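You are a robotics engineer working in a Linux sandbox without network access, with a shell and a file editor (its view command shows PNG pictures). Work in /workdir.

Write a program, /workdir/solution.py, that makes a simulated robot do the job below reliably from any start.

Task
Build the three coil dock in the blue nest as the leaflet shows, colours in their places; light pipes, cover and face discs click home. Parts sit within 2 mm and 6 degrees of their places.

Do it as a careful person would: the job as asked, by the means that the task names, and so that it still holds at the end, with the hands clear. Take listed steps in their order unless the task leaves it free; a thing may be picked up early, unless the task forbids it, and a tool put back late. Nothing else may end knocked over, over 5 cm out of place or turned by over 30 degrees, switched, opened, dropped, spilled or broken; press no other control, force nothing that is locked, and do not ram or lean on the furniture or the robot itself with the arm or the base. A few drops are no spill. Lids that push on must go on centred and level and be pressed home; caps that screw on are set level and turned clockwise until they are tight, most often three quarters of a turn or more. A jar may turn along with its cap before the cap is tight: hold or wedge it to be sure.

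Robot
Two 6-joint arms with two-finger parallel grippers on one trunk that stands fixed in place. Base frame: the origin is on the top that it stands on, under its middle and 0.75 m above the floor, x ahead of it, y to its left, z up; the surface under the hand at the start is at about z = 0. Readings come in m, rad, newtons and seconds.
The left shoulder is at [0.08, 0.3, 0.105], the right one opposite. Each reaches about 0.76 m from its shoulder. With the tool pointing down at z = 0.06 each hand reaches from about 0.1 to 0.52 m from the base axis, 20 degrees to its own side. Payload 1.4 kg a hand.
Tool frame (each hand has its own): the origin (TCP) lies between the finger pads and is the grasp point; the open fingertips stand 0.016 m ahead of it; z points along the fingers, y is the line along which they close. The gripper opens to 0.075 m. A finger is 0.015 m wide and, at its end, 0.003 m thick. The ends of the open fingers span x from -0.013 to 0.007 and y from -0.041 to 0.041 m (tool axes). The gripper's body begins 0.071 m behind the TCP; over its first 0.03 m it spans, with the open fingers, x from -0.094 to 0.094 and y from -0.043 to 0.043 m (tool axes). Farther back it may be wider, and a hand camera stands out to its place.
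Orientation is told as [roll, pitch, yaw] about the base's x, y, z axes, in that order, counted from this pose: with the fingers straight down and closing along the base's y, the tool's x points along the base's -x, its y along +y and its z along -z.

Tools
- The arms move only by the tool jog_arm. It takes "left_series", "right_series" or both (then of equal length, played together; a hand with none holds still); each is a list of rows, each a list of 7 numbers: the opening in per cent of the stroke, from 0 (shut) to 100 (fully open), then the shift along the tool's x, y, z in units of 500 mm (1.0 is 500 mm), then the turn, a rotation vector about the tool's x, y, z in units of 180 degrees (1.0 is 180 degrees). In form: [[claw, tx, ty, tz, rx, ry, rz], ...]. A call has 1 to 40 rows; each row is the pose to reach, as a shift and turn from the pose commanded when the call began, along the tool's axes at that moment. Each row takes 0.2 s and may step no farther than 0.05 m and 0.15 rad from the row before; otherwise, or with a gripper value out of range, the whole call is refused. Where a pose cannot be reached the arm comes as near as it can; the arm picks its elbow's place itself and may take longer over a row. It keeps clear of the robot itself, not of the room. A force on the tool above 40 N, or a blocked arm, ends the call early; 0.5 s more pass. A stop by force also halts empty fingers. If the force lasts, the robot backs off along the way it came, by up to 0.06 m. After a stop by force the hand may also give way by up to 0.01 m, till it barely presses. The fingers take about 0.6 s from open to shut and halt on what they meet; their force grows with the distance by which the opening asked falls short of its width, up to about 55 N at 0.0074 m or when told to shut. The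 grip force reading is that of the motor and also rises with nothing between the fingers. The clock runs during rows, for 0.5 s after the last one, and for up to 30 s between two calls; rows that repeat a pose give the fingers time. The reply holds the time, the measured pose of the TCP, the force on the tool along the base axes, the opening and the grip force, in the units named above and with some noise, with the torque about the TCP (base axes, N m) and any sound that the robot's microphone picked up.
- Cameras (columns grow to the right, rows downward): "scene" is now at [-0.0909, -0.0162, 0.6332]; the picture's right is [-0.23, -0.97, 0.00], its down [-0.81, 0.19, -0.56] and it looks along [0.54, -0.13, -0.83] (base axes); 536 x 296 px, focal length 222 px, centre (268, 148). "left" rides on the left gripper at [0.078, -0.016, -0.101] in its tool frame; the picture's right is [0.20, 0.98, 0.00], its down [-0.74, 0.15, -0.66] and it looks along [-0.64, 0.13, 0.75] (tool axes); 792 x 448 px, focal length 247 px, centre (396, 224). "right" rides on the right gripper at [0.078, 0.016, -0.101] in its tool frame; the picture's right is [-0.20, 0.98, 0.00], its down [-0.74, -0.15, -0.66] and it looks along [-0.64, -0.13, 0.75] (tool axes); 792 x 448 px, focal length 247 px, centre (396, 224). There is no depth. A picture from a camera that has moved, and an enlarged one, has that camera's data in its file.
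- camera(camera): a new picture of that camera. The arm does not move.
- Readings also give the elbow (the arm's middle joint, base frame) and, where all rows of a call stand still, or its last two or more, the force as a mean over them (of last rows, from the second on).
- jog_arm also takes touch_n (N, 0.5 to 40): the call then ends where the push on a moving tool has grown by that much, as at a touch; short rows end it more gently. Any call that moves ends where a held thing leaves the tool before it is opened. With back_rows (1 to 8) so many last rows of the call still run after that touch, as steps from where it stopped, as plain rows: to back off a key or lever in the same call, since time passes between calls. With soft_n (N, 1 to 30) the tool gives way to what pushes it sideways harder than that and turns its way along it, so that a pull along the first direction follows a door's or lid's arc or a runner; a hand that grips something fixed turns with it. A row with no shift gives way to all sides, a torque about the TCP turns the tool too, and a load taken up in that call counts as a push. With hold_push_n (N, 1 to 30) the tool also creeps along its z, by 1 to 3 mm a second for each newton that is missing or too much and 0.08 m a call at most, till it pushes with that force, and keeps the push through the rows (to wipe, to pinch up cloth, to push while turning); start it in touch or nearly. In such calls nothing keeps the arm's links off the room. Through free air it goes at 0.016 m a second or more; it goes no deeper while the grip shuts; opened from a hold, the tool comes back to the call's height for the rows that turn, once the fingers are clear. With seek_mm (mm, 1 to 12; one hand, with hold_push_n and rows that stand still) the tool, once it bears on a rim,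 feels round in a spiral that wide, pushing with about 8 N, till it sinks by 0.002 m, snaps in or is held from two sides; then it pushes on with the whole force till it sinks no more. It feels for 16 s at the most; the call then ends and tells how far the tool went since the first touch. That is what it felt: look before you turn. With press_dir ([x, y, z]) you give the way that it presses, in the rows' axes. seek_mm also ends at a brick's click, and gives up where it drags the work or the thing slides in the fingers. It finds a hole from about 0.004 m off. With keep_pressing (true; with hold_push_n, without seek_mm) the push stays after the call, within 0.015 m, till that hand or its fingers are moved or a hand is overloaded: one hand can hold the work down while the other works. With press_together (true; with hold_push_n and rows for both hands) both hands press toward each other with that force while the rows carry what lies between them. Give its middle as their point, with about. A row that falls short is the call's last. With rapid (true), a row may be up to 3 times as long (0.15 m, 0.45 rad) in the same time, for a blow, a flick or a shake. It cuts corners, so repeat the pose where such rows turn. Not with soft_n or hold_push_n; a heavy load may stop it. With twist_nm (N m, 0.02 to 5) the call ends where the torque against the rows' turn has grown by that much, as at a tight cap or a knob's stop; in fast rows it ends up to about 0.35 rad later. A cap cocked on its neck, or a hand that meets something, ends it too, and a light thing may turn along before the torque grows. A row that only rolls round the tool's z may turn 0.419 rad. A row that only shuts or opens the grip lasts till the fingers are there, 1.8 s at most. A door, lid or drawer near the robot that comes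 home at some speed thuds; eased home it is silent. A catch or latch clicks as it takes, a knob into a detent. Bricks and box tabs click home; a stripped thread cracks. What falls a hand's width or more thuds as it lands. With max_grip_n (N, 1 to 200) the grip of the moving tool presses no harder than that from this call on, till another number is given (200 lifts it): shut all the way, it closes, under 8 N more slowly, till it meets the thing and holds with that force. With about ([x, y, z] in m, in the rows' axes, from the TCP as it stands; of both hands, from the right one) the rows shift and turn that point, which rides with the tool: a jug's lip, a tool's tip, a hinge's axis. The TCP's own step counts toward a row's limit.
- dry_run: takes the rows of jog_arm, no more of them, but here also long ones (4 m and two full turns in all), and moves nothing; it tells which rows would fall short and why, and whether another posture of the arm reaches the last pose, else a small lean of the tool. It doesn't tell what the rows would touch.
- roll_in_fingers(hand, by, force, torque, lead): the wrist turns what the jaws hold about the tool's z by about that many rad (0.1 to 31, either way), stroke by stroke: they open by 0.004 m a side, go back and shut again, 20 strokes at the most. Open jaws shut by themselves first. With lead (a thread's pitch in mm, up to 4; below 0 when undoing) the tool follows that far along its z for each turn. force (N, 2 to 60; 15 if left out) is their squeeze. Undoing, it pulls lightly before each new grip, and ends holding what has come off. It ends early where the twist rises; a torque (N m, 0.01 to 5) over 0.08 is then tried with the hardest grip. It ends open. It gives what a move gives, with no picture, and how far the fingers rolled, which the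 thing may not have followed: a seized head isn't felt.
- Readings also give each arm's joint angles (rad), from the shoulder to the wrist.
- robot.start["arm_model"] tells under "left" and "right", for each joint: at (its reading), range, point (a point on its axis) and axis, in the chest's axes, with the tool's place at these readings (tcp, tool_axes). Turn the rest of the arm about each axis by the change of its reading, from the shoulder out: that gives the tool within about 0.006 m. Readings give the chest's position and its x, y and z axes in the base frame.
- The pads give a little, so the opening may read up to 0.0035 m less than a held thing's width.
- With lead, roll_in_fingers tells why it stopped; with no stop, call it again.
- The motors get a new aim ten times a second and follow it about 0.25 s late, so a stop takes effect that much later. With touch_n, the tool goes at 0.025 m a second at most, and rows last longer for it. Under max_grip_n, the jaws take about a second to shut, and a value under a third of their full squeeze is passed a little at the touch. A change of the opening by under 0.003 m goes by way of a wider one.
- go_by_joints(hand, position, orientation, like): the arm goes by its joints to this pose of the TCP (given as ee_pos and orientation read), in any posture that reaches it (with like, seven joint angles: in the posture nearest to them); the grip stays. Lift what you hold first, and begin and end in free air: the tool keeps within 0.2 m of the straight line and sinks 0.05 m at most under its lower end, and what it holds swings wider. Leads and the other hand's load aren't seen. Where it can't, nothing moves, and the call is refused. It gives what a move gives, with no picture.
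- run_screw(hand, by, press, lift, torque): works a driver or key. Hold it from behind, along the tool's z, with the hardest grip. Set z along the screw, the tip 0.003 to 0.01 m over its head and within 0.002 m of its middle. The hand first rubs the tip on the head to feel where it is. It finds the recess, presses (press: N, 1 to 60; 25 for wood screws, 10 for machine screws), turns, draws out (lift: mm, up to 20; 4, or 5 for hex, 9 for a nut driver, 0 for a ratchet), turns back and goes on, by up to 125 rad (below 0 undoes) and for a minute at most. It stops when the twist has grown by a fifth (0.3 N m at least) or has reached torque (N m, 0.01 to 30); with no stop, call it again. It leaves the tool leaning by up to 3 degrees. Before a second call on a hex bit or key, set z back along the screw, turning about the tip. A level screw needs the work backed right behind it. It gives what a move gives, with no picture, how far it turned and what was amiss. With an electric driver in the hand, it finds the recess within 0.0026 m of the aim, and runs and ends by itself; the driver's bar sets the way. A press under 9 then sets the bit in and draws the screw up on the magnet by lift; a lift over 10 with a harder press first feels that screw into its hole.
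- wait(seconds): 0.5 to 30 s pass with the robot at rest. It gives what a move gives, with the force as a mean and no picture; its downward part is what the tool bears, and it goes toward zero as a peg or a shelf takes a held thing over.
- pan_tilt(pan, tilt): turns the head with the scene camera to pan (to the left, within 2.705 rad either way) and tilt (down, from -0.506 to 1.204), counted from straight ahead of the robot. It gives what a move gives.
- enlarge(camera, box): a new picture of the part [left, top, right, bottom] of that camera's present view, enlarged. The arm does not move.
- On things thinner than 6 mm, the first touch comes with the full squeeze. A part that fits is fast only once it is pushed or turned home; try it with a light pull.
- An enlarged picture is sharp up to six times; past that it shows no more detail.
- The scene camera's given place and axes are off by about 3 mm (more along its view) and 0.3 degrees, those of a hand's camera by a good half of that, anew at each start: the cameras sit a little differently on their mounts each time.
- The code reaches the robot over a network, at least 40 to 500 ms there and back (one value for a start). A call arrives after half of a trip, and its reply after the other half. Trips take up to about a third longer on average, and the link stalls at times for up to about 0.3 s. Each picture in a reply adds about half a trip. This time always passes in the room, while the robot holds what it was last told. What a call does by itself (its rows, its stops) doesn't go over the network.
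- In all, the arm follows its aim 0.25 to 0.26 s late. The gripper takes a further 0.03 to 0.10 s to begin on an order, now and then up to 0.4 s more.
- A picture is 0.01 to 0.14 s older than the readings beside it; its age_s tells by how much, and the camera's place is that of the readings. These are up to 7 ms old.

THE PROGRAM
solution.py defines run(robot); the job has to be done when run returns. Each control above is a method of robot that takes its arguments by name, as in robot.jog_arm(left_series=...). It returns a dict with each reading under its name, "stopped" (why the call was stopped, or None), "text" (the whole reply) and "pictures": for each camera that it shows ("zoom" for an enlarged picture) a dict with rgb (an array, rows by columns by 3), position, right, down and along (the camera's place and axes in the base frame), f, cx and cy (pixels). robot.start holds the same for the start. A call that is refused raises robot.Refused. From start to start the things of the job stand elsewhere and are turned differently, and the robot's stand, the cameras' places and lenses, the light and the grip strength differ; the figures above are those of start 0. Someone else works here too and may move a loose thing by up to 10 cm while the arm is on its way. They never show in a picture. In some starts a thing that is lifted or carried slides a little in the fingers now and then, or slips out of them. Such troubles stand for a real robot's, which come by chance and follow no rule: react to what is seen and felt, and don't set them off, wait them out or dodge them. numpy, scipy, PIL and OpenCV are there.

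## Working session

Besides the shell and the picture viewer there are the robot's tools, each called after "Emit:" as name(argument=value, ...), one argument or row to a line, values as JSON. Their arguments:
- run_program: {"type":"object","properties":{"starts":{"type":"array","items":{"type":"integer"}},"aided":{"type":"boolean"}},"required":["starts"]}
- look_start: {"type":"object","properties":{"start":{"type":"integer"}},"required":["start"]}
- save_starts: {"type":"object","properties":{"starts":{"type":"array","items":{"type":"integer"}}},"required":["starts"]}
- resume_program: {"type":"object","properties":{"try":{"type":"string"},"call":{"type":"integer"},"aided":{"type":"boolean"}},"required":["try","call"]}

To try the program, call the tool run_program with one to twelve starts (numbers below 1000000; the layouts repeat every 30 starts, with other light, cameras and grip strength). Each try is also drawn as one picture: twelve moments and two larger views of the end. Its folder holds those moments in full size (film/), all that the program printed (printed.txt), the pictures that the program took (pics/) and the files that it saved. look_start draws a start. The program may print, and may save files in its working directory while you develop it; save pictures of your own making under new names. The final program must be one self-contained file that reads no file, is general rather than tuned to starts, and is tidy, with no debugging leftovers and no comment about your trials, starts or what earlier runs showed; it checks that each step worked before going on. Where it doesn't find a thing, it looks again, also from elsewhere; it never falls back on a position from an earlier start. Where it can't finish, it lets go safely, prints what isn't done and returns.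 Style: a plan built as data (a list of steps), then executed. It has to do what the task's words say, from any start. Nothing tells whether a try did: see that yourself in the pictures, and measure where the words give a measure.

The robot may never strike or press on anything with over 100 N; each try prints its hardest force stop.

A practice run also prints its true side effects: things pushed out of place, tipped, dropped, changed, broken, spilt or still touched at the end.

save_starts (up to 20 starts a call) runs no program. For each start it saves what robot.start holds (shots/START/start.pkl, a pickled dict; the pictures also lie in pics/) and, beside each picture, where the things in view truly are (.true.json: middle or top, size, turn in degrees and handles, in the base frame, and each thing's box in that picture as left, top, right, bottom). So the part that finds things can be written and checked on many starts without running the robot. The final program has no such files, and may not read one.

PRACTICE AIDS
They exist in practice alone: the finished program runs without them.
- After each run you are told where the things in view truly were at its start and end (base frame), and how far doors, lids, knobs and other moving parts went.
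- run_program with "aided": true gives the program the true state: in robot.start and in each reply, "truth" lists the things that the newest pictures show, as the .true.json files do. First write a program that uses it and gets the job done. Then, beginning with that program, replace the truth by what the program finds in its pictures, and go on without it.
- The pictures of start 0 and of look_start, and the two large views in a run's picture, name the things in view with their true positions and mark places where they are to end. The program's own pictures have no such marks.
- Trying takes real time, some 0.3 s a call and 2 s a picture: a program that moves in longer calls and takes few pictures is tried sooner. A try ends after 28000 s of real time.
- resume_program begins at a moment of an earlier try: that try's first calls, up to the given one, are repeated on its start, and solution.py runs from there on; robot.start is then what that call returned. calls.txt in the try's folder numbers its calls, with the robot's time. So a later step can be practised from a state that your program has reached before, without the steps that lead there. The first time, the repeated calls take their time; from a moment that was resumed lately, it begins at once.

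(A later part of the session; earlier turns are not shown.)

```bash
cd /workdir && cat src/10_shape.py src/20_fit.py src/30_arm.py; cat dev.py | head -120; cat hooks/log.py hooks/drop.py hooks/drops.json; cat build.sh seg.sh
```

```text
# ---------------------------------------------------------------- outlines of things

BRIGHT = np.array([0.58, 0.58, 0.58])
DARK = -BRIGHT
PALE = np.array([0.95, -0.3, -0.1])
ORANGE = np.array([0.95, 0.15, -0.3])
BLUE = np.array([0.0, -0.55, 0.85])
GREEN = np.array([-0.3, 0.85, -0.5])
ANY = np.zeros(3)
ALWAYS, INSIDE, OUTSIDE = 0, 1, -1


class Drum(namedtuple("Drum", "middle radius bottom top bore", defaults=[0.0])):
    """An upright cylinder, perhaps with a bore of that radius."""

    def shifted(self, shift):
        return self._replace(middle=self.middle + shift[:2], bottom=self.bottom + shift[2],
                             top=self.top + shift[2])

    def distances(self, points):
        aside = np.linalg.norm(points[:, :2] - self.middle, axis=1) - self.radius
        return np.maximum(aside, np.maximum(self.bottom - points[:, 2], points[:, 2] - self.top))

    def stops(self, points, rays, grow):
        offset, flat = points[:, :2] - self.middle, (rays[:, :2] ** 2).sum(1)
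        middle = -(offset * rays[:, :2]).sum(1) / flat
        square = middle ** 2 - ((offset ** 2).sum(1) - (self.radius + grow) ** 2) / flat
        half = np.sqrt(np.maximum(square, 0))
        ends = np.sort((np.array([self.bottom - grow, self.top + grow]) - points[:, 2:]) / rays[:, 2:])
        enter, leave = np.maximum(middle - half, ends[:, 0]), np.minimum(middle + half, ends[:, 1])
        stopped = enter.clip(0) < leave.clip(0, 1)
        return stopped & ~self.passes(points, rays, grow) if self.bore else stopped

    def passes(self, points, rays, grow):
        """Which rays leave by the bore without meeting its wall."""
        ends = [points + rays * ((z - points[:, 2:]) / rays[:, 2:]).clip(0) for z in (self.bottom, self.top)]
        return np.all([np.linalg.norm(end[:, :2] - self.middle, axis=1) < self.bore - grow
                       for end in ends], axis=0)


class Hull(namedtuple("Hull", "planes holes")):
    """A convex solid, with the bores of drums as the holes through it."""

    def shifted(self, shift):
        normals = self.planes[:, :3]
        return Hull(np.c_[normals, self.planes[:, 3] - normals @ shift],
                    [hole.shifted(shift) for hole in self.holes])

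    def distances(self, points):
        return (points @ self.planes[:, :3].T + self.planes[:, 3]).max(1)

    def stops(self, points, rays, grow):
        rate = rays @ self.planes[:, :3].T
        crossing = (grow - self.planes[:, 3] - points @ self.planes[:, :3].T) / rate
        stopped = (np.where(rate < 0, crossing, 0).max(1, initial=0)
                   < np.where(rate > 0, crossing, 1).min(1, initial=1))
        for hole in self.holes:
            stopped &= ~hole.passes(points, rays, grow)
        return stopped


def circle(radius, z, count=12, x=0.0, y=0.0):
    angle = np.arange(count) * 2 * np.pi / count
    return np.c_[x + radius * np.cos(angle), y + radius * np.sin(angle), np.full(count, z)]


def lattice(*axes):
    return np.array(list(itertools.product(*axes)), float)


class Shape:
    """Edges of a thing, and the solids that can hide edges. Drawn in millimetres.

    An edge's tint is the colour by which its inner side differs from its outer side. Some edges
    show only to an eye that is INSIDE or OUTSIDE of them.
    """

    def __init__(self):
        self.edges, self.shafts, self.solids = [], [], []
        self.bounds = np.zeros((0, 3))

    def _enclose(self, corners):
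        corners = np.vstack([self.bounds, corners])
        self.bounds = np.array([corners.min(0), corners.max(0)])

    def _edge(self, points, tangents, inward, tint, shows):
        parts = np.broadcast_arrays(points * MM, tangents, inward, tint)
        self.edges.append(np.c_[np.hstack(parts), np.full(len(points), shows)])

    def line(self, a, b, inward, tint=ANY, pitch=3.0, shows=ALWAYS):
        a, b = np.array(a, float), np.array(b, float)
        length = np.linalg.norm(b - a)
        count = max(2, int(length / pitch))
        share = (np.arange(count)[:, None] + 0.5) / count
        self._edge(a + share * (b - a), (b - a) / length, np.array(inward, float), tint, shows)

    def frame(self, x0, x1, y0, y1, z, tint=ANY, pitch=3.0, corner=0.5, shows=ALWAYS):
        for y, inward in ((y0, 1), (y1, -1)):
            self.line((x0 + corner, y, z), (x1 - corner, y, z), (0, inward, 0), tint, pitch, shows)
        for x, inward in ((x0, 1), (x1, -1)):
            self.line((x, y0 + corner, z), (x, y1 - corner, z), (inward, 0, 0), tint, pitch, shows)

    def ring(self, x, y, z, radius, tint=ANY, count=24, shows=ALWAYS):
        out = circle(1, 0, count)
        self._edge((x, y, z) + radius * out, np.cross(UP, out), -out, tint, shows)

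    def box(self, x0, x1, y0, y1, z0, z1, holes=()):
        """Holes are (x, radius) pairs on the middle line."""
        planes = np.c_[np.vstack([-np.eye(3), np.eye(3)]), np.array([x0, y0, z0, -x1, -y1, -z1]) * MM]
        self.solids.append(Hull(planes, [Drum(np.array([x, 0]) * MM, *np.array([bore, z0, z1, bore]) * MM)
                                         for x, bore in holes]))
        self._enclose(np.array([(x0, y0, z0), (x1, y1, z1)]) * MM)

    def hull(self, corners):
        self.solids.append(Hull(ConvexHull(np.array(corners) * MM).equations, []))
        self._enclose(np.array(corners) * MM)

    def drum(self, x, y, radius, z0, z1, bore=0.0):
        self.solids.append(Drum(np.array([x, y]) * MM, *np.array([radius, z0, z1, bore]) * MM))
        self._enclose(np.array([(x - radius, y - radius, z0), (x + radius, y + radius, z1)]) * MM)

    def shaft(self, x, y, radius, z0, z1, tint=ANY, count=8):
        """An upright cylinder whose flanks are seen as edges."""
        self.drum(x, y, radius, z0, z1)
        self.shafts.append((self.solids[-1], tint, count))

    def add(self, other, x=0.0, z=0.0, edges=True):
        """Takes in another shape, set down at x and z (millimetres)."""
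        shift = np.array([x, 0, z]) * MM
        self.solids += [solid.shifted(shift) for solid in other.solids]
        self._enclose(other.bounds + shift)
        if edges:
            self.edges += [edge + np.r_[shift, np.zeros(10)] for edge in other.edges]
            self.shafts += [(drum.shifted(shift), tint, count) for drum, tint, count in other.shafts]
        return self

    def corners(self, grow=0.0):
        return lattice(*(self.bounds + [[-grow], [grow]]).T)

    def span(self):
        return np.ptp(np.vstack(self.edges)[:, :3], axis=0).max()

    def distances(self, points):
        """How far the points lie outside the solids, at least."""
        return np.min([solid.distances(points) for solid in self.solids], axis=0)

    def samples(self, eye):
        """Rows of point, tangent, inward and tint, for the edges that show from the eye."""
        rows = np.vstack(self.edges)
        rows = [rows[rows[:, 12] * ((eye - rows[:, :3]) * rows[:, 6:9]).sum(1) >= 0, :12]]
        for drum, tint, count in self.shafts:
            toward = eye[:2] - drum.middle
            if np.linalg.norm(toward) > 1.5 * drum.radius:
                spread = np.arccos(drum.radius / np.linalg.norm(toward))
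                heights = np.linspace(drum.bottom, drum.top, 2 * count + 1)[1::2, None]
                for angle in np.arctan2(toward[1], toward[0]) + np.array([-spread, spread]):
                    out = np.array([np.cos(angle), np.sin(angle), 0])
                    points = np.r_[drum.middle, 0] + drum.radius * out + heights * UP
                    rows.append(np.hstack(np.broadcast_arrays(points, UP, -out, tint)))
        rows = np.vstack(rows)
        return rows[~self.hides(rows[:, :3], eye)]

    def hides(self, points, eye, grow=-0.2 * MM):
        """Which points have one of the solids between them and the eye."""
        rays = eye - points
        rays[np.abs(rays) < 1e-9] = 1e-9
        hidden = np.zeros(len(points), bool)
        for solid in self.solids:
            hidden |= solid.stops(points, rays, grow)
        return hidden


class Balls(namedtuple("Balls", "rows")):
    """Balls (x, y, z, radius) that can hide points, as a shape can."""

    def hides(self, points, eye, grow=0.0):
        rays, offsets = eye - points, self.rows[:, None, :3] - points
        shares = ((offsets * rays).sum(2) / (rays ** 2).sum(1)).clip(0, 1)
        return (np.linalg.norm(offsets - shares[..., None] * rays, axis=2) < self.rows[:, 3:] + grow).any(0)


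# ---------------------------------------------------------------- fitting outlines to pictures

class Picture:
    def __init__(self, data):
        self.rgb = np.asarray(data["rgb"])
        self.f, self.centre = data["f"], np.array([data["cx"], data["cy"]])
        self.size = np.array(self.rgb.shape[1::-1])
        axes = np.c_[data["right"], data["down"], data["along"]]
        self.pose = pose(Rotation.from_matrix(axes).as_matrix(), data["position"])

    def project(self, points):
        """Pixels of points given in the camera's frame."""
        return self.centre.astype(points.dtype) + self.f * points[..., :2] / np.maximum(points[..., 2:], 1e-3)

    def inside(self, pixels, margin=3):
        return ((pixels >= margin) & (pixels <= self.size - margin)).all(-1)

    @lru_cache(8)
    def blurred(self, blur):
        image = self.rgb.astype(np.float32)
        return cv2.GaussianBlur(image, (0, 0), blur) if blur else image

    def colours(self, pixels, blur=0.0):
        grid = (pixels - 0.5).astype(np.float32)
        return cv2.remap(self.blurred(round(3 * blur) / 3), grid[..., 0], grid[..., 1], cv2.INTER_LINEAR,
                         borderMode=cv2.BORDER_REPLICATE)

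    @lru_cache(6)
    def slopes(self, blur, shrink):
        """Colour gradients down and across a shrunk and blurred copy, evened out for brightness."""
        small = cv2.resize(self.rgb.astype(np.float32), None, fx=1 / shrink, fy=1 / shrink,
                           interpolation=cv2.INTER_AREA)
        smooth = cv2.GaussianBlur(small, (0, 0), blur / shrink)
        gain = 100 * max(1.0, 0.8 * blur) / shrink / (60 + smooth.mean(2, keepdims=True))
        return [slope * gain for slope in np.gradient(smooth, axis=(0, 1))]


Fit = namedtuple("Fit", "pose step information support count")


class Fitter:
    """Finds a shape's pose in the camera's frame from pictures taken from one place.

    Blinds are (shape, pose) pairs of other things that may stand in front of it.
    """

    def __init__(self, pictures, shape, blinds=()):
        self.pictures = sorted(pictures, key=lambda picture: -picture.f)
        self.shape, self.blinds = shape, blinds

    def seen(self, where):
        """Per picture, the visible edge samples that no sharper picture shows."""
        rows = self.shape.samples(inverse(where)[:3, 3])
        points = apply(where, rows[:, :3])
        free = points[:, 2] > 0.03
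        for shape, place in self.blinds:
            back = inverse(place)
            free &= ~shape.hides(apply(back, points), back[:3, 3], grow=0.7 * MM)
        for picture in self.pictures:
            mine = free & picture.inside(picture.project(points), 5)
            free &= ~mine
            if mine.any():
                yield picture, rows[mine]

    @staticmethod
    def outline(picture, rows, where):
        """Pixels, inward normals, and how far along these the pixels move per step of the pose."""
        points = apply(where, rows[:, :3])
        pixels = picture.project(points)
        along = picture.project(apply(where, rows[:, :3] + 1e-4 * rows[:, 3:6])) - pixels
        inward = picture.project(apply(where, rows[:, :3] + 1e-4 * rows[:, 6:9])) - pixels
        normals = along[:, ::-1] * (-1, 1) / (np.linalg.norm(along, axis=1, keepdims=True) + 1e-12)
        normals *= np.where((normals * inward).sum(1, keepdims=True) < 0, -1, 1)
        depth = points[:, 2:]
        pull = np.c_[normals, -(normals * points[:, :2] / depth).sum(1)] * picture.f / depth
        pull = pull @ where[:3, :3]
        return pixels, normals, np.c_[np.cross(rows[:, :3], pull), pull]

    @staticmethod
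    def strengths(picture, rows, pixels, normals, offsets, blur):
        """How much like the expected edge the picture is at the offsets along each normal."""
        tangents = normals[:, ::-1] * (-1, 1)
        lines = pixels[:, None] + offsets[None, :, None] * normals[:, None]
        spread = max(1.5, 1.5 * blur)
        grid = np.concatenate([lines + k * spread * tangents[:, None] for k in (-1, 0, 1)], 1)
        profile = picture.colours(grid, blur).reshape(len(rows), 3, len(offsets), 3).mean(1)
        rise = np.gradient(profile, offsets, axis=1) * max(1.0, 0.8 * blur)
        rise *= 100 / (60 + profile.mean(2, keepdims=True))
        return Fitter.likeness(rise, rows[:, None, 9:12]) * picture.inside(lines, 1)

    @staticmethod
    def likeness(rise, tint):
        """An edge of another tint than expected still counts, but for less."""
        size = np.sqrt(np.einsum("...c,...c", rise, rise))
        return np.maximum(np.einsum("...c,...c", rise, tint), np.where(tint.any(-1), 0.15, 0.7) * size)

    def scores(self, where, steps, grain):
        """How well each of many trial steps away from a pose fits, judged at a grain (metres)."""
        score = np.zeros(len(steps))
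        turns = where[:3, :3] @ Rotation.from_rotvec(steps[:, :3]).as_matrix()
        shifts = apply(where, steps[:, 3:])
        for picture, rows in self.seen(where):
            rows = rows[::1 + len(rows) // 160]
            _, normals, _ = self.outline(picture, rows, where)
            blur = max(0.8, 0.6 * grain * picture.f / np.linalg.norm(where[:3, 3]))
            blur = float(np.exp(np.round(4 * np.log(blur)) / 4))
            shrink = max(1, int(blur / 1.5))
            slope_v, slope_u = picture.slopes(blur, shrink)
            pixels = picture.project(rows[:, :3] @ turns.transpose(0, 2, 1) + shifts[:, None])
            last = np.array(slope_u.shape[1::-1]) - 1
            u, v = np.moveaxis(np.clip(pixels / shrink, 0, last).astype(int), -1, 0)
            rise = slope_u[v, u] * normals[:, :1] + slope_v[v, u] * normals[:, 1:]
            strength = self.likeness(rise, rows[:, 9:12])
            score += np.where(picture.inside(pixels, 0), strength / (strength + 5), 0.3).sum(1)
        return score

    def doubt(self, where, spread):
        """How far the outline may lie from where it is expected, in metres."""
        squares = [np.einsum("ni,ij,nj->n", pull, spread, pull) / picture.f ** 2
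                   for picture, rows in self.seen(where)
                   for pull in [self.outline(picture, rows, where)[2]]]
        return np.sqrt(np.hstack(squares).mean()) * np.linalg.norm(where[:3, 3]) if squares else 0.0

    def locate(self, guess, spread):
        """The best fit within the spread: trial poses are drawn, and the best ones followed up."""
        doubt, size = self.doubt(guess, spread), self.shape.span()
        draws = np.random.default_rng(0).standard_normal((3000, 6)) @ np.linalg.cholesky(spread).T
< truncated lines 311-442 >
...rid(np.arange(x0,x1,1/ppm),np.arange(y1,y0,-1/ppm)); P=apply(where,np.stack([X,Y,X*0+z],-1)*MM)
    out=np.zeros(X.shape+(3,))
    for p in sorted(pics,key=lambda p:p.f):
        px=p.project(P); m=p.inside(px,1); out[m]=p.colours(px)[m]
    out=(255*(out/255)**gamma).astype('uint8')
    for x in range(int(np.ceil(x0/10))*10,int(x1),10):
        u=int((x-x0)*ppm); cv2.line(out,(u,0),(u,6),(255,255,0)); 
        if x%20==0: cv2.putText(out,str(x),(u-10,18),0,0.35,(255,255,0))
    for y in range(int(np.ceil(y0/10))*10,int(y1),10):
        v=int((y1-y)*ppm); cv2.line(out,(0,v),(6,v),(255,255,0)); cv2.putText(out,str(y),(8,v+4),0,0.35,(255,255,0))
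    return out
def shape_fit(make,params,views,free,reach=(1.0,0.6,0.4,0.3,0.2,0.2,0.2),sig=2.0):
    """views: list of [pictures, where, blinds]; joint fit of poses and shape params"""
    params=dict(params); p0=dict(params); n=len(free)
    for w in reach:
        A=np.eye(n)/sig**2; b=np.array([(p0[k]-params[k])/sig**2 for k in free]); keep=[]
        for v in views:
            pics,where,bl=v; sh=make(**params); F=Fitter(pics,sh,bl); eye=inverse(where)[:3,3]
            def allrows(s):
                s.hides=lambda pts,e,grow=0:np.zeros(len(pts),bool); s.edges=[e*np.r_[np.ones(12),0] for e in s.edges]; return s.samples(eye)
            base=allrows(make(**params)); D=[]
            for k in free:
                r=allrows(make(**{**params,k:params[k]+1e-6})); 
                if len(r)!=len(base): r=allrows(make(**{**params,k:params[k]-1e-6})); D.append((base[:,:3]-r[:,:3])/1e-6)
                else: D.append((r[:,:3]-base[:,:3])/1e-6)
            D=np.array(D); index={tuple(r):i for i,r in enumerate(base)}
            Hh=np.zeros((6+n,6+n)); g=np.zeros(6+n)
            for pic,rows,pull,miss,trust,sigma in F.matches(where,w*MM):
                i=[index[tuple(r)] for r in rows]
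                J=np.c_[pull,np.einsum('knj,nj->nk',D[:,i],pull[:,3:])]; wt=trust/(sigma+.5)**2
                Hh+=(J*wt[:,None]).T@J; g+=J.T@(wt*miss)
            Hp=Hh[:6,:6]+np.linalg.inv(spread_of(.03,.03,.005,.005)); K=np.linalg.solve(Hp,np.c_[Hh[:6,6:],g[:6]])
            A+=Hh[6:,6:]-Hh[6:,:6]@K[:,:n]; b+=g[6:]-Hh[6:,:6]@K[:,n]; keep.append(K)
        d=np.linalg.solve(A,b)
        for k,x in zip(free,d): params[k]+=x
        for v,K in zip(views,keep): v[1]=moved(v[1],K[:,n]-K[:,:n]@d)
    sd=np.sqrt(np.diag(np.linalg.inv(A)))
    print(' '.join('%s=%.2f(%.2f)'%(k,params[k],s) for k,s in zip(free,sd)))
    return params
def pics_of(s): return [Picture(s['full'])]+[Picture(z) for z in s['zoom']]
def unraw(d):
    T=d['pose']; return Picture(dict(rgb=cv2.imdecode(d['png'],1),f=d['f'],cx=d['c'][0],cy=d['c'][1],right=T[:3,0],down=T[:3,1],along=T[:3,2],position=T[:3,3]))
def save(im,name='a'): cv2.imwrite('/workdir/view/%s.png'%name,np.clip(im,0,255).astype('uint8')[...,::-1])
KINDS = {"dock floor": FLOOR, "green circuit board": BOARD, "small fan": FAN, "light pipe": PIPE, "finned heat sink": SINK, "ferrite disc": FERRITE, "blue rimmed coil": COILS[0], "yellow rimmed coil": COILS[1], "red rimmed coil": COILS[2], "white dock cover": COVER, "black face disc": FACES[0], "grey face disc": FACES[1], "pink face disc": FACES[2]}
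def truth_things(T):
    out=[]
    for t in T:
        k=KINDS.get(t['name'])
        if k: out.append((k,level(*t["centre"][:2], t["centre"][2] - .016 if k is FLOOR else t["foot_top_z"][0], t["yaw"] * DEG),t['tilt']))
    f=[w[:3,3] for k,w,_ in out if k is FERRITE]
    if len(f)==3: out.append((NEST,level(f[0][0]+.063,max(p[1] for p in f)+.235,0,-90*DEG),0))
    return out
def surveys():
    for f in sorted(glob.glob('/workdir/runs/*/survey.pkl')): yield f.split('/')[-2],pickle.load(open(f,'rb'))
def sightings(pattern='011*',kind=None):
    for f in sorted(glob.glob('/workdir/runs/%s/ov/*.pkl'%pattern)):
        d=pickle.load(open(f,'rb'))
        if kind and not d['kind'].endswith(kind): continue
        d['name']=f.split('/')[-3].replace('_start','_')+':'+f[-7:-4]; d['pictures']=[unraw(p) for p in d['pics']]; B=[]
        for b in d['blinds']:
            s=Shape()
            if isinstance(b[0],np.ndarray): s=Balls(b[0])
            else: s.solids=[Hull(h,[]) for h in b[0]]+[Drum(x[:2],*x[2:]) for x in b[1]] if len(b)==3 else [Hull(x[0],[Drum(*h) for h in x[1]]) if len(x)==2 else Drum(*x) for x in b[0]]
            B.append((s,b[-1]))
        d['blinds']=B; yield d
def state(name,call):
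    kinds={k.name:k for k in [NEST,LEAFLET]+[s.kind for s in PLAN]}
    class U(pickle.Unpickler):
        def persistent_load(self,p): return None if p[0]=='robot' else kinds[p[1]] if p[0]=='kind' else kinds[p[1]].shape if p[0]=='shape' else globals()[p[1]]
    return U(open('/workdir/runs/%s/state%d.pkl'%(name.replace('_','_start'),call),'rb')).load()
def one(name):
    run,n=name.split(':'); f='/workdir/runs/%s/ov/%03d.pkl'%(run.replace('_','_start'),int(n))
    d=pickle.load(open(f,'rb')); d['name']=name; d['pictures']=[unraw(p) for p in d['pics']]; B=[]
    for b in d['blinds']:
        s=Shape()
        if isinstance(b[0],np.ndarray): s=Balls(b[0])
        else: s.solids=[Hull(x[0],[Drum(*h) for h in x[1]]) if len(x)==2 else Drum(*x) for x in b[0]]
        B.append((s,b[-1]))
    d['blinds']=B; return d
import re
def before(pattern,mark,what,back=1):
    "names of the sightings of `what` that come `back` sightings before each log line matching mark"
    for f in sorted(glob.glob('/workdir/runs/%s/log.txt'%pattern)):
        seen=[]
        for l in open(f):
            m=re.search(r'see#(\d+) \S+ (.*?) (HELD)? ?(OK|FAIL)',l)
            if m and re.search(what,l): seen.append(int(m[1]))
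            if re.search(mark,l) and len(seen)>=back: yield '%s:%d'%(f.split('/')[-2].replace('_start','_'),seen[-back]),l
def shape_fit2(make,params,views,free,reach=(0.6,0.4,0.3,0.2,0.2,0.2),sig=1.0):
    "views: [pictures, where, blinds, guess, spread]; poses have priors"
    params=dict(params); p0=dict(params); n=len(free)
    for w in reach:
        A=np.eye(n)/sig**2; b=np.array([(p0[k]-params[k])/sig**2 for k in free]); keep=[]
        for v in views:
            pics,where,bl,guess,spread=v; sh=make(**params); F=Fitter(pics,sh,bl); eye=inverse(where)[:3,3]
            def allrows(s):
                s.hides=lambda pts,e,grow=0:np.zeros(len(pts),bool); s.edges=[e*np.r_[np.ones(12),0] for e in s.edges]; return s.samples(eye)
            base=allrows(make(**params)); D=[]
            for k in free:
                r=allrows(make(**{**params,k:params[k]+1e-6}))
                if len(r)!=len(base): r=allrows(make(**{**params,k:params[k]-1e-6})); D.append((base[:,:3]-r[:,:3])/1e-6)
                else: D.append((r[:,:3]-base[:,:3])/1e-6)
            D=np.array(D); index={tuple(r):i for i,r in enumerate(base)}


# ======================= development hooks (not part of the final program)
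import pickle, time, os, traceback, json
np.set_printoptions(precision=2, suppress=True, linewidth=220)
LOG = open("log.txt", "w", buffering=1); os.makedirs("ov", exist_ok=True); T0 = time.time()
class D: calls = 0; n = 0; B = None; last_truth = []; fits = []; scans = 0
def log(*a): print("[%d %.0fs]" % (D.calls, time.time() - T0), *a, file=LOG)
def fmt(s): return "r(%.1f %.1f %.1f) t(%.1f %.1f %.1f)" % (*(s[:3] / DEG), *(s[3:] / MM))
def raw(p): return dict(png=cv2.imencode(".jpg", p.rgb, [cv2.IMWRITE_JPEG_QUALITY, 97])[1], f=p.f, c=p.centre, pose=p.pose)
def wrap(cls):
    def deco(f):
        old = getattr(cls, f.__name__); setattr(cls, f.__name__, lambda *a, **k: f(old, *a, **k))
    return deco
def print(*a, _p=print, **k):
    if k: _p(*a, **k)
    else:
        _p(*a); log("PRINT", *a)
        if D.B is not None and str(a[0]).startswith("Trouble"): dump_state()
class SP(pickle.Pickler):
    def persistent_id(self, o):
        if o is D.B.link.robot: return ("robot", "")
        if isinstance(o, Kind): return ("kind", o.name)
        if isinstance(o, Shape):
            for k in D.B.wanted:
                if o is k.shape: return ("shape", k.name)
        if isinstance(o, type) and globals().get(o.__name__) is o and o.__module__ == Kind.__module__: return ("cls", o.__name__)
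        if isinstance(o, np.ndarray) and o.ndim == 3 and o.size > 1e5: return ("robot", "")
def dump_state():
    try:
        with open("state%d.pkl" % D.calls, "wb") as f: SP(f).dump(D.B)
    except Exception as e: log("dump failed", repr(e))
@wrap(Link)
def call(old, self, control, **k):
    r = old(self, control, **k); D.calls += 1
    if D.calls > 1400: raise SystemError("too long")
    if "truth" in r and r["truth"]: D.last_truth = r["truth"]["things"] if isinstance(r["truth"], dict) else r["truth"]
    extra = [l for l in r["text"].split("\n") if not l.startswith(("time_s", "left_", "right_", "chest", "head pan", "left joints", "right joints", "taken")) and "times; it has" not in l and "stops so far" not in l and l.strip()]
    if extra or r.get("stopped"): log("  !!", control, r.get("stopped"), extra)
    return r
def overlay(fitter, where):
    seen = list(fitter.seen(where)); p, rows = max(seen, key=lambda s: len(s[1])) if seen else (fitter.pictures[0], np.zeros((0, 12)))
    im = (255 * (p.rgb / 255.) ** .7).astype("uint8").copy()
    for u, v in p.project(apply(where, rows[:, :3])):
        cv2.circle(im, (int((u - .5) * 16), int((v - .5) * 16)), 14, (255, 0, 0), -1, cv2.LINE_AA, 4)
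    return im, p
@wrap(Fitter)
def locate(old, self, guess, spread):
    f = old(self, guess, spread); D.fits.append((self, guess, spread, f)); return f
@wrap(Scene)
def sight(old, self, eye, pictures, thing, *a, **k):
    D.fits = []; D.B = self; t = time.process_time(); r = old(self, eye, pictures, thing, *a, **k); D.n += 1
    F, g, sp, f = D.fits[-1] if r is None or r is D.fits[-1][3] else D.fits[0]
    log("  see#%d" % D.n, eye.name, thing.kind.name, "HELD" if thing.holder else "", "OK" if r else "FAIL", " ".join("%.2f" % x[3].support for x in D.fits), "n=%d" % f.count, fmt(f.step), "cpu %.1f" % (time.process_time() - t))
    im, p = overlay(F, f.pose); D.fits = []
    cv2.imwrite("ov/%03d.jpg" % D.n, im[..., ::-1], [cv2.IMWRITE_JPEG_QUALITY, 85])
    plain = lambda x: tuple(plain(y) for y in x) if isinstance(x, tuple) else [plain(y) for y in x] if isinstance(x, list) else x
    pickle.dump(dict(kind=thing.kind.name, held=bool(thing.holder), pics=[raw(p)], guess=g, spread=sp, pose=f.pose, support=f.support, eye=eye.name, camera=eye.camera,
                     blinds=[(s.rows if isinstance(s, Balls) else plain(s.solids), w) for s, w in F.blinds], tool=inverse(eye.mount) if eye is not self.head else None), open("ov/%03d.pkl" % D.n, "wb"))
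    return r
@wrap(Scene)
def try_out(old, self, eye, pictures, kind, where):
    m = old(self, eye, pictures, kind, where); D.fits = []
    if m > .55: log("  try", eye.name, kind.name, np.round(where[:2, 3], 3), "yaw %.0f" % (yaw_of(where) / DEG), "%.2f" % m)
    return m
@wrap(Eye)
def tiles(old, self, points):
    r = old(self, points); D.scans += 1; pickle.dump(dict(eye=self.name, camera=self.camera, pics=[raw(p) for p in r]), open("scan%d.pkl" % D.scans, "wb")); log("SCAN", D.scans, self.name, len(r)); return r
@wrap(Scene)
def survey(old, self):
    old(self); log("SURVEYED missing", [k.name for k in self.missing().elements()])
    D.vain = getattr(D, "vain", 0) + bool(self.missing())
    if D.vain > 2: raise SystemError("search in vain")
    if D.scans < 12: log("  things", [(t.kind.name[:7], *np.round(t.pose[:2, 3], 2).tolist()) for t in self.things])
@wrap(Arm)
def follow(old, self, path, push=0.0, free=True, **k):
    before = self.motors; r = old(self, path, push, free, **k)
    goal = forward(self.name, path[-1]); e = self.tool[:3, 3] - goal[:3, 3]
    F = r.get(self.name + "_mean force", r[self.name + "_ft_force"])
    log("  move", self.name, "n=%d" % len(path), "push %g" % push if push else "", "at", np.round(self.tool[:3, 3] / MM, 1), "err", np.round(e / MM, 1), "dq", np.round((self.joints - path[-1]) * 1e3).astype(int), "F", np.round(F, 0), "w %.1f" % (self.read("gripper_width") / MM))
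    return r
@wrap(Arm)
def set_opening(old, self, o, **k):
    r = old(self, o, **k); log("  grip", self.name, "%.1f -> %.1f" % (o / MM, self.read("gripper_width") / MM), "N", self.read("finger_force")); return r
@wrap(Builder)
def approach(old, self, c):
    t = c.source @ c.grasp; u = c.target @ c.grasp
    log("TAKE", c.thing.kind.name, c.thing.pose[:3, 3].round(3).tolist(), "tilt %.0f" % (angle_between(c.source[:3, 2], UP) / DEG), "to", c.target[:3, 3].round(3).tolist(), c.arm.name, "grip %d" % c.thing.kind.grips.index(c.grip), "cost %.1f" % c.cost, "pitch %.0f" % (np.arcsin(-c.grasp[2, 0]) / DEG), "yaw %.0f -> %.0f" % (yaw_of(t @ pose(TOOL_DOWN)) / DEG, yaw_of(u @ pose(TOOL_DOWN)) / DEG))
    return old(self, c)
@wrap(Builder)
def insert(old, self, step, c, nudge):
    r = old(self, step, c, nudge); log("INSERT", step.kind.name, r, np.round(nudge[:2] / MM, 1) if nudge.any() else "", "clicks %d/%d" % (self.link.clicks, len(self.clicking)), fmt(step_between(twin(self.seat_of(step), c.thing.place, step.kind.period), c.thing.place))); return r
@wrap(Builder)
def check(old, self, arm, step, thing, *a):
    try: return old(self, arm, step, thing, *a)
    finally: log("CHECK", thing.kind.name, fmt(step_between(twin(self.seat_of(step), thing.pose, thing.kind.period), thing.pose)))
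@wrap(Builder)
def press(old, self, step, x): log("PRESS", step.kind.name, step.x, x); return old(self, step, x)
@wrap(Builder)
def set_down(old, self, *a): log("SETDOWN"); return old(self, *a)
_run = run
def run(robot):
    try: _run(robot)
    except Exception: log(traceback.format_exc()); print("CRASH")
    log("END cpu %.0f" % time.process_time())


# dev: lets parts fall on the way, to practise recovery
START = int(os.getcwd().split("start")[-1]); DROPS = json.load(open("/workdir/hooks/drops.json")).get(str(START), [])
@wrap(Arm)
def travel(old, self, corners):
    if self.held and DROPS and self.held.kind.name == DROPS[0][0]:
        share = DROPS.pop(0)[1]; follow = self.follow
        def cut(path, **k):
            del self.follow
            self.follow(path[:max(2, int(share * len(path)))]); log("DROP", self.held.kind.name, self.held.place[:3, 3].round(3).tolist())
            o = self.opening; self.set_opening(self.read("gripper_width") + 0.012); self.set_opening(o); self.slipped = True
            raise Trouble("test drop")
        self.follow = cut
    return old(self, corners)
{"1003": [["fan",0.5],["light pipe",0.4]]}
#!/bin/bash
# build.sh [hook ...]  -> solution.py
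cd /workdir; cat src/*.py > solution.py; for h in "$@"; do cat hooks/$h.py >> solution.py; done; python -m py_compile solution.py && wc -l solution.py
#!/bin/bash
# seg.sh run_start from to
awk -v a=$2 -v b=$3 '{n=substr($1,2)+0} n>=a&&n<=b' /workdir/runs/${1/_/_start}/log.txt | grep -v "stops so far.*None\|None \['stops so far\|  try " | sed -E 's/^\[([0-9]+) [0-9]+s\] */\1 /; s/ cpu.*//; s/ dq \[[^]]*\]//; s/  +/ /g' | cut -c1-${4:-150}
```

```bash
cd /workdir && sed -n 112,183p src/20_fit.py; cat src/30_arm.py; sed -n 1,40p dev.py | cut -c1-220; cat sum.py | cut -c1-260
```

```text
            u, v = np.moveaxis(np.clip(pixels / shrink, 0, last).astype(int), -1, 0)
            rise = slope_u[v, u] * normals[:, :1] + slope_v[v, u] * normals[:, 1:]
            strength = self.likeness(rise, rows[:, 9:12])
            score += np.where(picture.inside(pixels, 0), strength / (strength + 5), 0.3).sum(1)
        return score

    def doubt(self, where, spread):
        """How far the outline may lie from where it is expected, in metres."""
        squares = [np.einsum("ni,ij,nj->n", pull, spread, pull) / picture.f ** 2
                   for picture, rows in self.seen(where)
                   for pull in [self.outline(picture, rows, where)[2]]]
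        return np.sqrt(np.hstack(squares).mean()) * np.linalg.norm(where[:3, 3]) if squares else 0.0

    def locate(self, guess, spread):
        """The best fit within the spread: trial poses are drawn, and the best ones followed up."""
        doubt, size = self.doubt(guess, spread), self.shape.span()
        draws = np.random.default_rng(0).standard_normal((3000, 6)) @ np.linalg.cholesky(spread).T
        starts, fine = [guess], max(0.7 * MM, 0.01 * size)
        if doubt > 0.7 * fine:
            grain = np.clip(doubt / 3, fine, 0.12 * size)
            order = np.argsort(-np.hstack([self.scores(guess, 1.3 * some, grain) for some in np.split(draws, 3)]))
            starts = [self.narrow(moved(guess, 1.3 * draws[k]), draws[:500] / doubt, grain, fine)
                      for k in order[:4]]
        fits = [self.refine(guess, spread, 1.2 * fine, start) for start in starts]
        return max(fits, key=lambda fit: fit.support * np.sqrt(fit.count) * np.exp(
            -0.004 * fit.step @ np.linalg.solve(spread, fit.step)))

    def narrow(self, where, draws, grain, fine):
        """Climbs to the best fit near a pose, at an ever finer grain."""
        for width in np.geomspace(grain, fine, 2 + int(grain > 2 * fine)):
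            steps = 1.2 * width * draws
            where = moved(where, steps[np.argsort(-self.scores(where, steps, width))[:4]].mean(0))
        return where

    def matches(self, where, reach):
        """Per picture: samples, their pull on the pose, offsets to the edges and trust in these."""
        for picture, rows in self.seen(where):
            pixels, normals, pull = self.outline(picture, rows, where)
            sigma = max(0.9, reach * picture.f / np.linalg.norm(where[:3, 3]))
            offsets = np.linspace(-1, 1, 25) * (2.5 * sigma + 2)
            strength = self.strengths(picture, rows, pixels, normals, offsets, 0.3 * sigma)
            before, here, after = strength[:, :-2], strength[:, 1:-1], strength[:, 2:]
            peak = (here > before) & (here >= after)
            bend = np.minimum(before - 2 * here + after, -1e-6)
            places = offsets[1:-1] + peak * 0.5 * (before - after) / bend * (offsets[1] - offsets[0])
            odds = peak * here ** 2 / (here ** 2 + 25) * np.sqrt(here / 10 + 0.2)
            odds = odds * np.exp(-0.5 * (places / sigma) ** 2)
            total = odds.sum(1)
            miss = (odds * places).sum(1) / (total + 1e-9)
            yield picture, rows, pull, miss, total / (total + 0.1), sigma

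    def refine(self, guess, spread, reach=1.5 * MM, start=None):
        """Draws the outline onto the edges. Spread is the guess's covariance, in its own axes."""
        prior = np.linalg.inv(spread)
        where = guess if start is None else start
        information, support, count = np.zeros((6, 6)), 0.0, 0
        for width in np.r_[np.geomspace(reach, 0.2 * MM, 7), 0.2 * MM, 0.2 * MM]:
            information, drive, found, count = np.zeros((6, 6)), np.zeros(6), 0.0, 0
            for picture, rows, pull, miss, trust, sigma in self.matches(where, width):
                weight = trust / (sigma + 0.5) ** 2
                information += (pull * weight[:, None]).T @ pull
                drive += pull.T @ (weight * miss)
                found, count = found + trust.sum(), count + len(rows)
            share = min(1.0, 120 / max(count, 1))
            information, support = information * share, found / max(count, 1)
            drive = drive * share - prior @ step_between(guess, where)
            where = moved(where, np.linalg.solve(information + prior, drive))
        return Fit(where, step_between(guess, where), information, support, count)


def spread_of(tilt, yaw, across, height):
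    return np.diag(np.square([tilt, tilt, yaw, across, across, height]))

# ---------------------------------------------------------------- the arms' kinematics

HANDS = ("left", "right")
SIDE = {"left": 1, "right": -1}
TOOL_DOWN = np.diag([-1.0, 1.0, -1.0])
UPPER_ARM, FOREARM, FOREARM_BEND, WRIST = 0.264, 0.2522, 0.2402, 0.074
WRIST_TO_TOOL = np.array([0.044, 0.0, 0.1664])
JOINT_LOW = np.array([-2.583, -1.535, 0.035, -1.535, 0.035, -2.059])
JOINT_HIGH = np.array([3.019, 2.059, 3.054, 1.535, 3.106, 2.059])


def column(hand):
    return np.array([0.06, 0.3 * SIDE[hand], 0.105])


def linkage(hand, q):
    """The tool's pose, and each joint's axis and a point on it."""
    side = SIDE[hand]
    forearm = FOREARM * np.array([-np.sin(FOREARM_BEND), 0, np.cos(FOREARM_BEND)])
    chain = [(column(hand), (0, 0, -side), q[0]), ((0.02, 0, 0), (0, 1, 0), q[1]),
             ((0, 0, UPPER_ARM), (0, 1, 0), q[2]), (forearm, (0, 1, 0), q[3] - np.pi),
             ((0, 0, -WRIST), (side, 0, 0), q[4] - np.pi / 2), ((0, 0, 0), (0, 0, side), q[5])]
    frame, axes, points = np.eye(4), [], []
    for offset, axis, angle in chain:
        frame = frame @ pose(turn(angle * np.array(axis, float)), offset)
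        axes.append(frame[:3, :3] @ axis)
        points.append(frame[:3, 3])
    return frame @ pose(TOOL_DOWN) @ pose(None, WRIST_TO_TOOL), np.array(axes), np.array(points)


def forward(hand, q):
    return linkage(hand, q)[0]


def joints_for(hand, tool):
    """Joint angles for a tool pose, elbow up; None if the arm is too short."""
    side, rotation = SIDE[hand], tool[:3, :3]
    wrist = tool[:3, 3] - rotation @ WRIST_TO_TOOL - column(hand)
    bearing = np.arctan2(wrist[1], wrist[0])
    local = turn_z(-bearing) @ rotation
    swing, pitch = np.arcsin(local[1, 2]), np.arctan2(-local[0, 2], -local[2, 2])
    roll = yaw_of((turn_y(pitch) @ turn_x(swing) @ TOOL_DOWN).T @ local)
    out = np.hypot(wrist[0], wrist[1]) - 0.02 + WRIST * np.sin(pitch)
    rise = wrist[2] + WRIST * np.cos(pitch)
    cosine = (out ** 2 + rise ** 2 - UPPER_ARM ** 2 - FOREARM ** 2) / (2 * UPPER_ARM * FOREARM)
    if abs(cosine) > 1:
        return None
    bend = np.arccos(cosine)
    shoulder = np.arctan2(out, rise) - np.arctan2(FOREARM * np.sin(bend), UPPER_ARM + FOREARM * cosine)
    elbow = bend + FOREARM_BEND
    return np.array([-side * bearing, shoulder, elbow, pitch + np.pi - shoulder - elbow,
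                     np.pi / 2 + side * swing, -side * roll])


def read_pose(reply, hand):
    rotation = Rotation.from_euler("xyz", reply[hand + "_orientation"]).as_matrix()
    return pose(rotation @ TOOL_DOWN, reply[hand + "_ee_pos"])

import glob,pickle,sys,time
for _f in sorted(glob.glob('/workdir/src/*.py')): exec(compile(open(_f).read(),_f,'exec'))
sys.path.insert(0,'/workdir')
from tile import tile
np.set_printoptions(precision=3,suppress=True,linewidth=200)
def overlay(fitter,where,gamma=0.7,only=None):
    out=[]
    seen={id(p):r for p,r in fitter.seen(where)}
    for p in fitter.pictures:
        if only is not None and not only(p): continue
        im=(255*(p.rgb/255.)**gamma).astype('uint8').copy()
        if id(p) in seen:
            for u,v in p.project(apply(where,seen[id(p)][:,:3])):
                cv2.circle(im,(int((u-.5)*16),int((v-.5)*16)),14,(255,0,0),-1,cv2.LINE_AA,4)
        out.append(im)
    return out
def rectify(pics,where,x0,x1,y0,y1,z,ppm=5,gamma=0.7):
    X,Y=np.meshgrid(np.arange(x0,x1,1/ppm),np.arange(y1,y0,-1/ppm)); P=apply(where,np.stack([X,Y,X*0+z],-1)*MM)
    out=np.zeros(X.shape+(3,))
    for p in sorted(pics,key=lambda p:p.f):
        px=p.project(P); m=p.inside(px,1); out[m]=p.colours(px)[m]
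    out=(255*(out/255)**gamma).astype('uint8')
    for x in range(int(np.ceil(x0/10))*10,int(x1),10):
        u=int((x-x0)*ppm); cv2.line(out,(u,0),(u,6),(255,255,0)); 
        if x%20==0: cv2.putText(out,str(x),(u-10,18),0,0.35,(255,255,0))
    for y in range(int(np.ceil(y0/10))*10,int(y1),10):
        v=int((y1-y)*ppm); cv2.line(out,(0,v),(6,v),(255,255,0)); cv2.putText(out,str(y),(8,v+4),0,0.35,(255,255,0))
    return out
def shape_fit(make,params,views,free,reach=(1.0,0.6,0.4,0.3,0.2,0.2,0.2),sig=2.0):
    """views: list of [pictures, where, blinds]; joint fit of poses and shape params"""
    params=dict(params); p0=dict(params); n=len(free)
    for w in reach:
        A=np.eye(n)/sig**2; b=np.array([(p0[k]-params[k])/sig**2 for k in free]); keep=[]
        for v in views:
            pics,where,bl=v; sh=make(**params); F=Fitter(pics,sh,bl); eye=inverse(where)[:3,3]
            def allrows(s):
                s.hides=lambda pts,e,grow=0:np.zeros(len(pts),bool); s.edges=[e*np.r_[np.ones(12),0] for e in s.edges]; return s.samples(eye)
            base=allrows(make(**params)); D=[]
            for k in free:
                r=allrows(make(**{**params,k:params[k]+1e-6})); 
import sys,glob,re
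# sum.py run [starts]: troubles and oddities per try
for f in sorted(glob.glob('/workdir/runs/%s_start*/log.txt'%sys.argv[1]),key=lambda f:int(f.split('start')[1].split('/')[0])):
    s=f.split('start')[1].split('/')[0]
    if len(sys.argv)>2 and s not in sys.argv[2:]: continue
    print('==',s); last=''
    for l in open(f):
        l=re.sub(r'^\[(\d+) \d+s\] *',r'\1 ',l.strip())
        if 'stops so far' in l:
            l=re.sub(r",? ?'[^']*stops so far[^']*'",'',l)
            if l.endswith('None []'): continue
        if ' TAKE ' in l: last=l
        if re.search(r"PRINT|PRESS|SETDOWN|INSERT .* False|SURVEYED missing \['|Error|END",l) or ('!!' in l and "['heard: snap']" not in l): print('  ',l[:150])
```

```bash
cd /workdir && python /tmp/r2.py 2>&1 | tail -30; cat /tmp/r2.py
```

```text
020_91 85 board [0.344, 0.452, 0.015] row 3 tool+30 [307.8 128.1  89.7] next fan [0.391, -0.298, 0.0] tilt 0 []
020_96 533 black face disc [0.314, -0.296, -0.0] row 17 tool+30 [ 325.  -196.2  104. ] next black face disc [0.331, -0.24, -0.004] tilt 1 []
023_105 86 board [0.344, 0.554, 0.015] row 10 tool+30 [304.2 224.7  69.5] next board [0.305, 0.227, 0.023] tilt 0 []
023_106 512 black face disc [0.445, -0.39, -0.0] row 1 tool+30 [ 444.6 -395.2   50.5] next black face disc [0.446, -0.392, -0.001] tilt 0 []
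025_105 504 black face disc [0.182, -0.249, -0.0] row 6 tool+30 [405.1 151.4 133.5] next black face disc [0.406, 0.149, -0.003] tilt 5 []
026_1003 51 floor [0.261, 0.104, 0.013] row 10 tool+30 [258.6 103.  104.9] next floor [0.263, 0.107, 0.015] tilt 1 []
026_1003 703 ferrite [0.23, -0.335, 0.014] row 15 tool+30 [ 257.9 -303.8  120.2] next ferrite [0.258, -0.26, 0.011] tilt 15 []
026_117 412 yellow coil [0.316, -0.358, 0.01] row 22 tool+30 [ 370.1 -219.1  121.7] next yellow coil [0.359, -0.265, 0.003] tilt 8 []
026_117 546 grey face disc [0.262, -0.439, 0.0] row 18 tool+30 [ 333.2 -376.5  118.8] next grey face disc [0.308, -0.419, -0.001] tilt 1 []
026_120 67 board [0.337, 0.304, 0.013] row 22 tool+30 [336.6 130.2 112.9] next board [0.35, 0.135, 0.012] tilt 9 []
026_120 87 board [0.35, 0.135, 0.012] row 11 tool+30 [352.  137.9  89.6] next board [0.347, 0.136, 0.012] tilt 11 []
026_120 584 pink face disc [0.166, -0.201, 0.0] row 13 tool+30 [ 186.9 -189.6  116.6] next pink face disc [0.176, -0.197, 0.001] tilt 1 []
026_122 456 cover [0.499, 0.494, 0.0] row 11 tool+30 [462.4 431.  142.9] next cover [0.499, 0.49, 0.0] tilt 1 []
026_140 438 cover [0.522, 0.314, -0.0] row 40 tool+30 [371.8 219.1 148.3] next ? []
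import glob,re
for f in sorted(glob.glob('/workdir/runs/02[0356]*/log.txt')):
    L=open(f).read().split('\n'); take=None; n=0
    for i,l in enumerate(L):
        if ' TAKE ' in l: take=l
        if ('jog_arm' in l and 'left the tool' in l):
            rise=next((x for x in L[i:i+8] if ' move ' in x),''); nxt=next((x for x in L[i:] if ' TAKE ' in x),'')
            g=lambda p,x: (re.search(p,x) or [0,'?'])[1]
            print(f.split('/')[-2][:3]+'_'+f.split('start')[1].split('/')[0],g(r'\[(\d+) ',l),g(r'TAKE (.*?\]) ',take),'row',g(r'row (\d+)',l),'tool+30',g(r'at (\[.*?\])',rise),'next',g(r'TAKE (.*?tilt \d+)',nxt),re.findall(r'heard[^\']*',' '.join(L[i:i+4])))
```

```bash
cd /workdir && grep -c "A click was not heard" runs/02*/log.txt | grep -v ":0"; grep -n "grey\|SCAN\|SURVEYED" runs/026_start123/log.txt | head -50 | cut -c1-170; cat /tmp/s2.py
```

```text
runs/026_start1003/log.txt:1
5:[23 29s] SCAN 1 scene 11
45:[23 80s]   try scene grey face disc [ 0.32 -0.24] yaw 0 0.69
46:[23 82s]   try scene grey face disc [ 0.32 -0.15] yaw 0 0.74
63:[37 117s] SCAN 2 scene 12
68:[47 151s] SCAN 3 right 6
71:[54 162s] SCAN 4 right 6
74:[61 181s] SCAN 5 right 5
80:[69 208s] SCAN 6 left 4
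83:[77 224s] SCAN 7 left 6
87:[86 250s] SCAN 8 right 6
91:[94 270s] SCAN 9 left 6
93:[94 271s]   try left grey face disc [ 0.28 -0.08] yaw 0 0.61
96:[102 293s] SCAN 10 right 6
100:[110 313s] SCAN 11 left 6
104:[117 333s] SCAN 12 right 4
108:[127 359s] SCAN 13 left 6
111:[135 375s] SCAN 14 left 6
115:[144 399s] SCAN 15 right 6
119:[152 420s] SCAN 16 left 6
123:[161 444s] SCAN 17 right 6
127:[171 466s] SCAN 18 left 6
131:[177 485s] SCAN 19 right 3
135:[186 508s] SCAN 20 left 6
137:[186 508s] SURVEYED missing ['grey face disc']
766:[729 2411s] SCAN 21 scene 12
768:[729 2412s]   try scene grey face disc [0.18 0.15] yaw 0 0.94
769:[729 2412s]   see#324 scene grey face disc  OK 0.94 n=137 r(0.0 -0.0 -0.0) t(1.2 0.6 -2.4) cpu 0.2
770:[742 2421s] SCAN 22 scene 11
772:[742 2423s] SURVEYED missing []
773:[742 2423s] TAKE grey face disc [0.185, 0.15, -0.0] tilt 0 to [0.299, 0.124, 0.041] left grip 0 cost 1.2 pitch -0 yaw -90 -> -91
775:[745 2438s]   see#326 left grey face disc  OK 0.90 n=132 r(-0.2 0.3 -0.0) t(0.3 -1.3 0.8) cpu 0.2
777:[747 2442s]   see#327 left grey face disc  OK 0.90 n=132 r(0.0 0.4 -0.0) t(-0.3 -0.2 0.2) cpu 0.2
779:[749 2445s]   see#328 left grey face disc  OK 0.91 n=132 r(-0.0 0.2 -0.0) t(-0.2 -0.4 0.0) cpu 0.2
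782:[752 2452s]   see#329 left grey face disc HELD OK 0.91 n=114 r(0.2 0.2 0.0) t(0.1 -0.2 0.2) cpu 0.2
785:[754 2464s]   see#331 left grey face disc HELD OK 0.91 n=114 r(-0.0 0.0 0.0) t(-0.0 0.1 0.1) cpu 0.0
788:[756 2471s]   see#333 left grey face disc HELD OK 0.89 n=114 r(-0.0 -0.1 -0.0) t(0.0 0.0 0.0) cpu 0.0
791:[757 2482s] INSERT grey face disc True  clicks 6/6 r(0.1 0.1 -0.0) t(0.0 -0.2 0.5)
795:[761 2494s]   see#335 left grey face disc  OK 0.87 n=110 r(-3.1 -0.5 0.0) t(-0.1 0.5 0.9) cpu 0.3
796:[761 2494s] CHECK grey face disc r(-2.6 -0.4 -0.0) t(-0.0 0.1 0.3)
exec(open('/workdir/dev.py').read())
class R:
    class Refused(Exception): pass
import resource
for name,S in surveys():
    if len(sys.argv)>1 and name[-2:] not in sys.argv[1:]: continue
    R.start=pickle.load(open('/workdir/shots/%d/start.pkl'%(int(name[-2:])%30),'rb')); B=Scene(R); B.link.reading=S['reading']; T=truth_things(S['truth']); t0=time.time()
    def match(k,w): return [i for i,(kk,ww,_) in enumerate(T) if kk is k and np.linalg.norm(ww[:2,3]-w[:2,3])<.025 and (not k.period or abs(wrapped(yaw_of(ww)-yaw_of(w),k.period))<.4)]
    for v in S['views']:
        pics=[unraw(t) for t in v['tiles']]; B.head.told=pics[0].pose; B.belief.loosen(B.head, spread_of(0.1 * DEG, 0.1 * DEG, 0.5 * MM, 0.5 * MM)); B.head.tiles=lambda p:pics; B.blinds=lambda e:[]; B.scan(B.head,None)
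    E=[np.linalg.norm(t.pose[:2,3]-T[m[0]][1][:2,3])/MM for t in B.things for m in [match(t.kind,t.pose)] if m]
    print(name[-2:],'%.0fs'%(time.time()-t0),'miss',[k.name for k in B.missing().elements()],'unk',[(t.kind.name,t.pose[:2,3].round(2).tolist()) for t in B.things if not match(t.kind,t.pose) and t.kind is not LEAFLET and any(k is t.kind for k,_,_ in T)],'err %.1f %.1f'%(np.median(E),max(E)),
      'hints',[(round(float(m),2),k.name,p[:2].round(2).tolist()) for m,k,p in B.hints if B.missing()[k]])
print('peak MB',resource.getrusage(resource.RUSAGE_SELF).ru_maxrss/1024)
```

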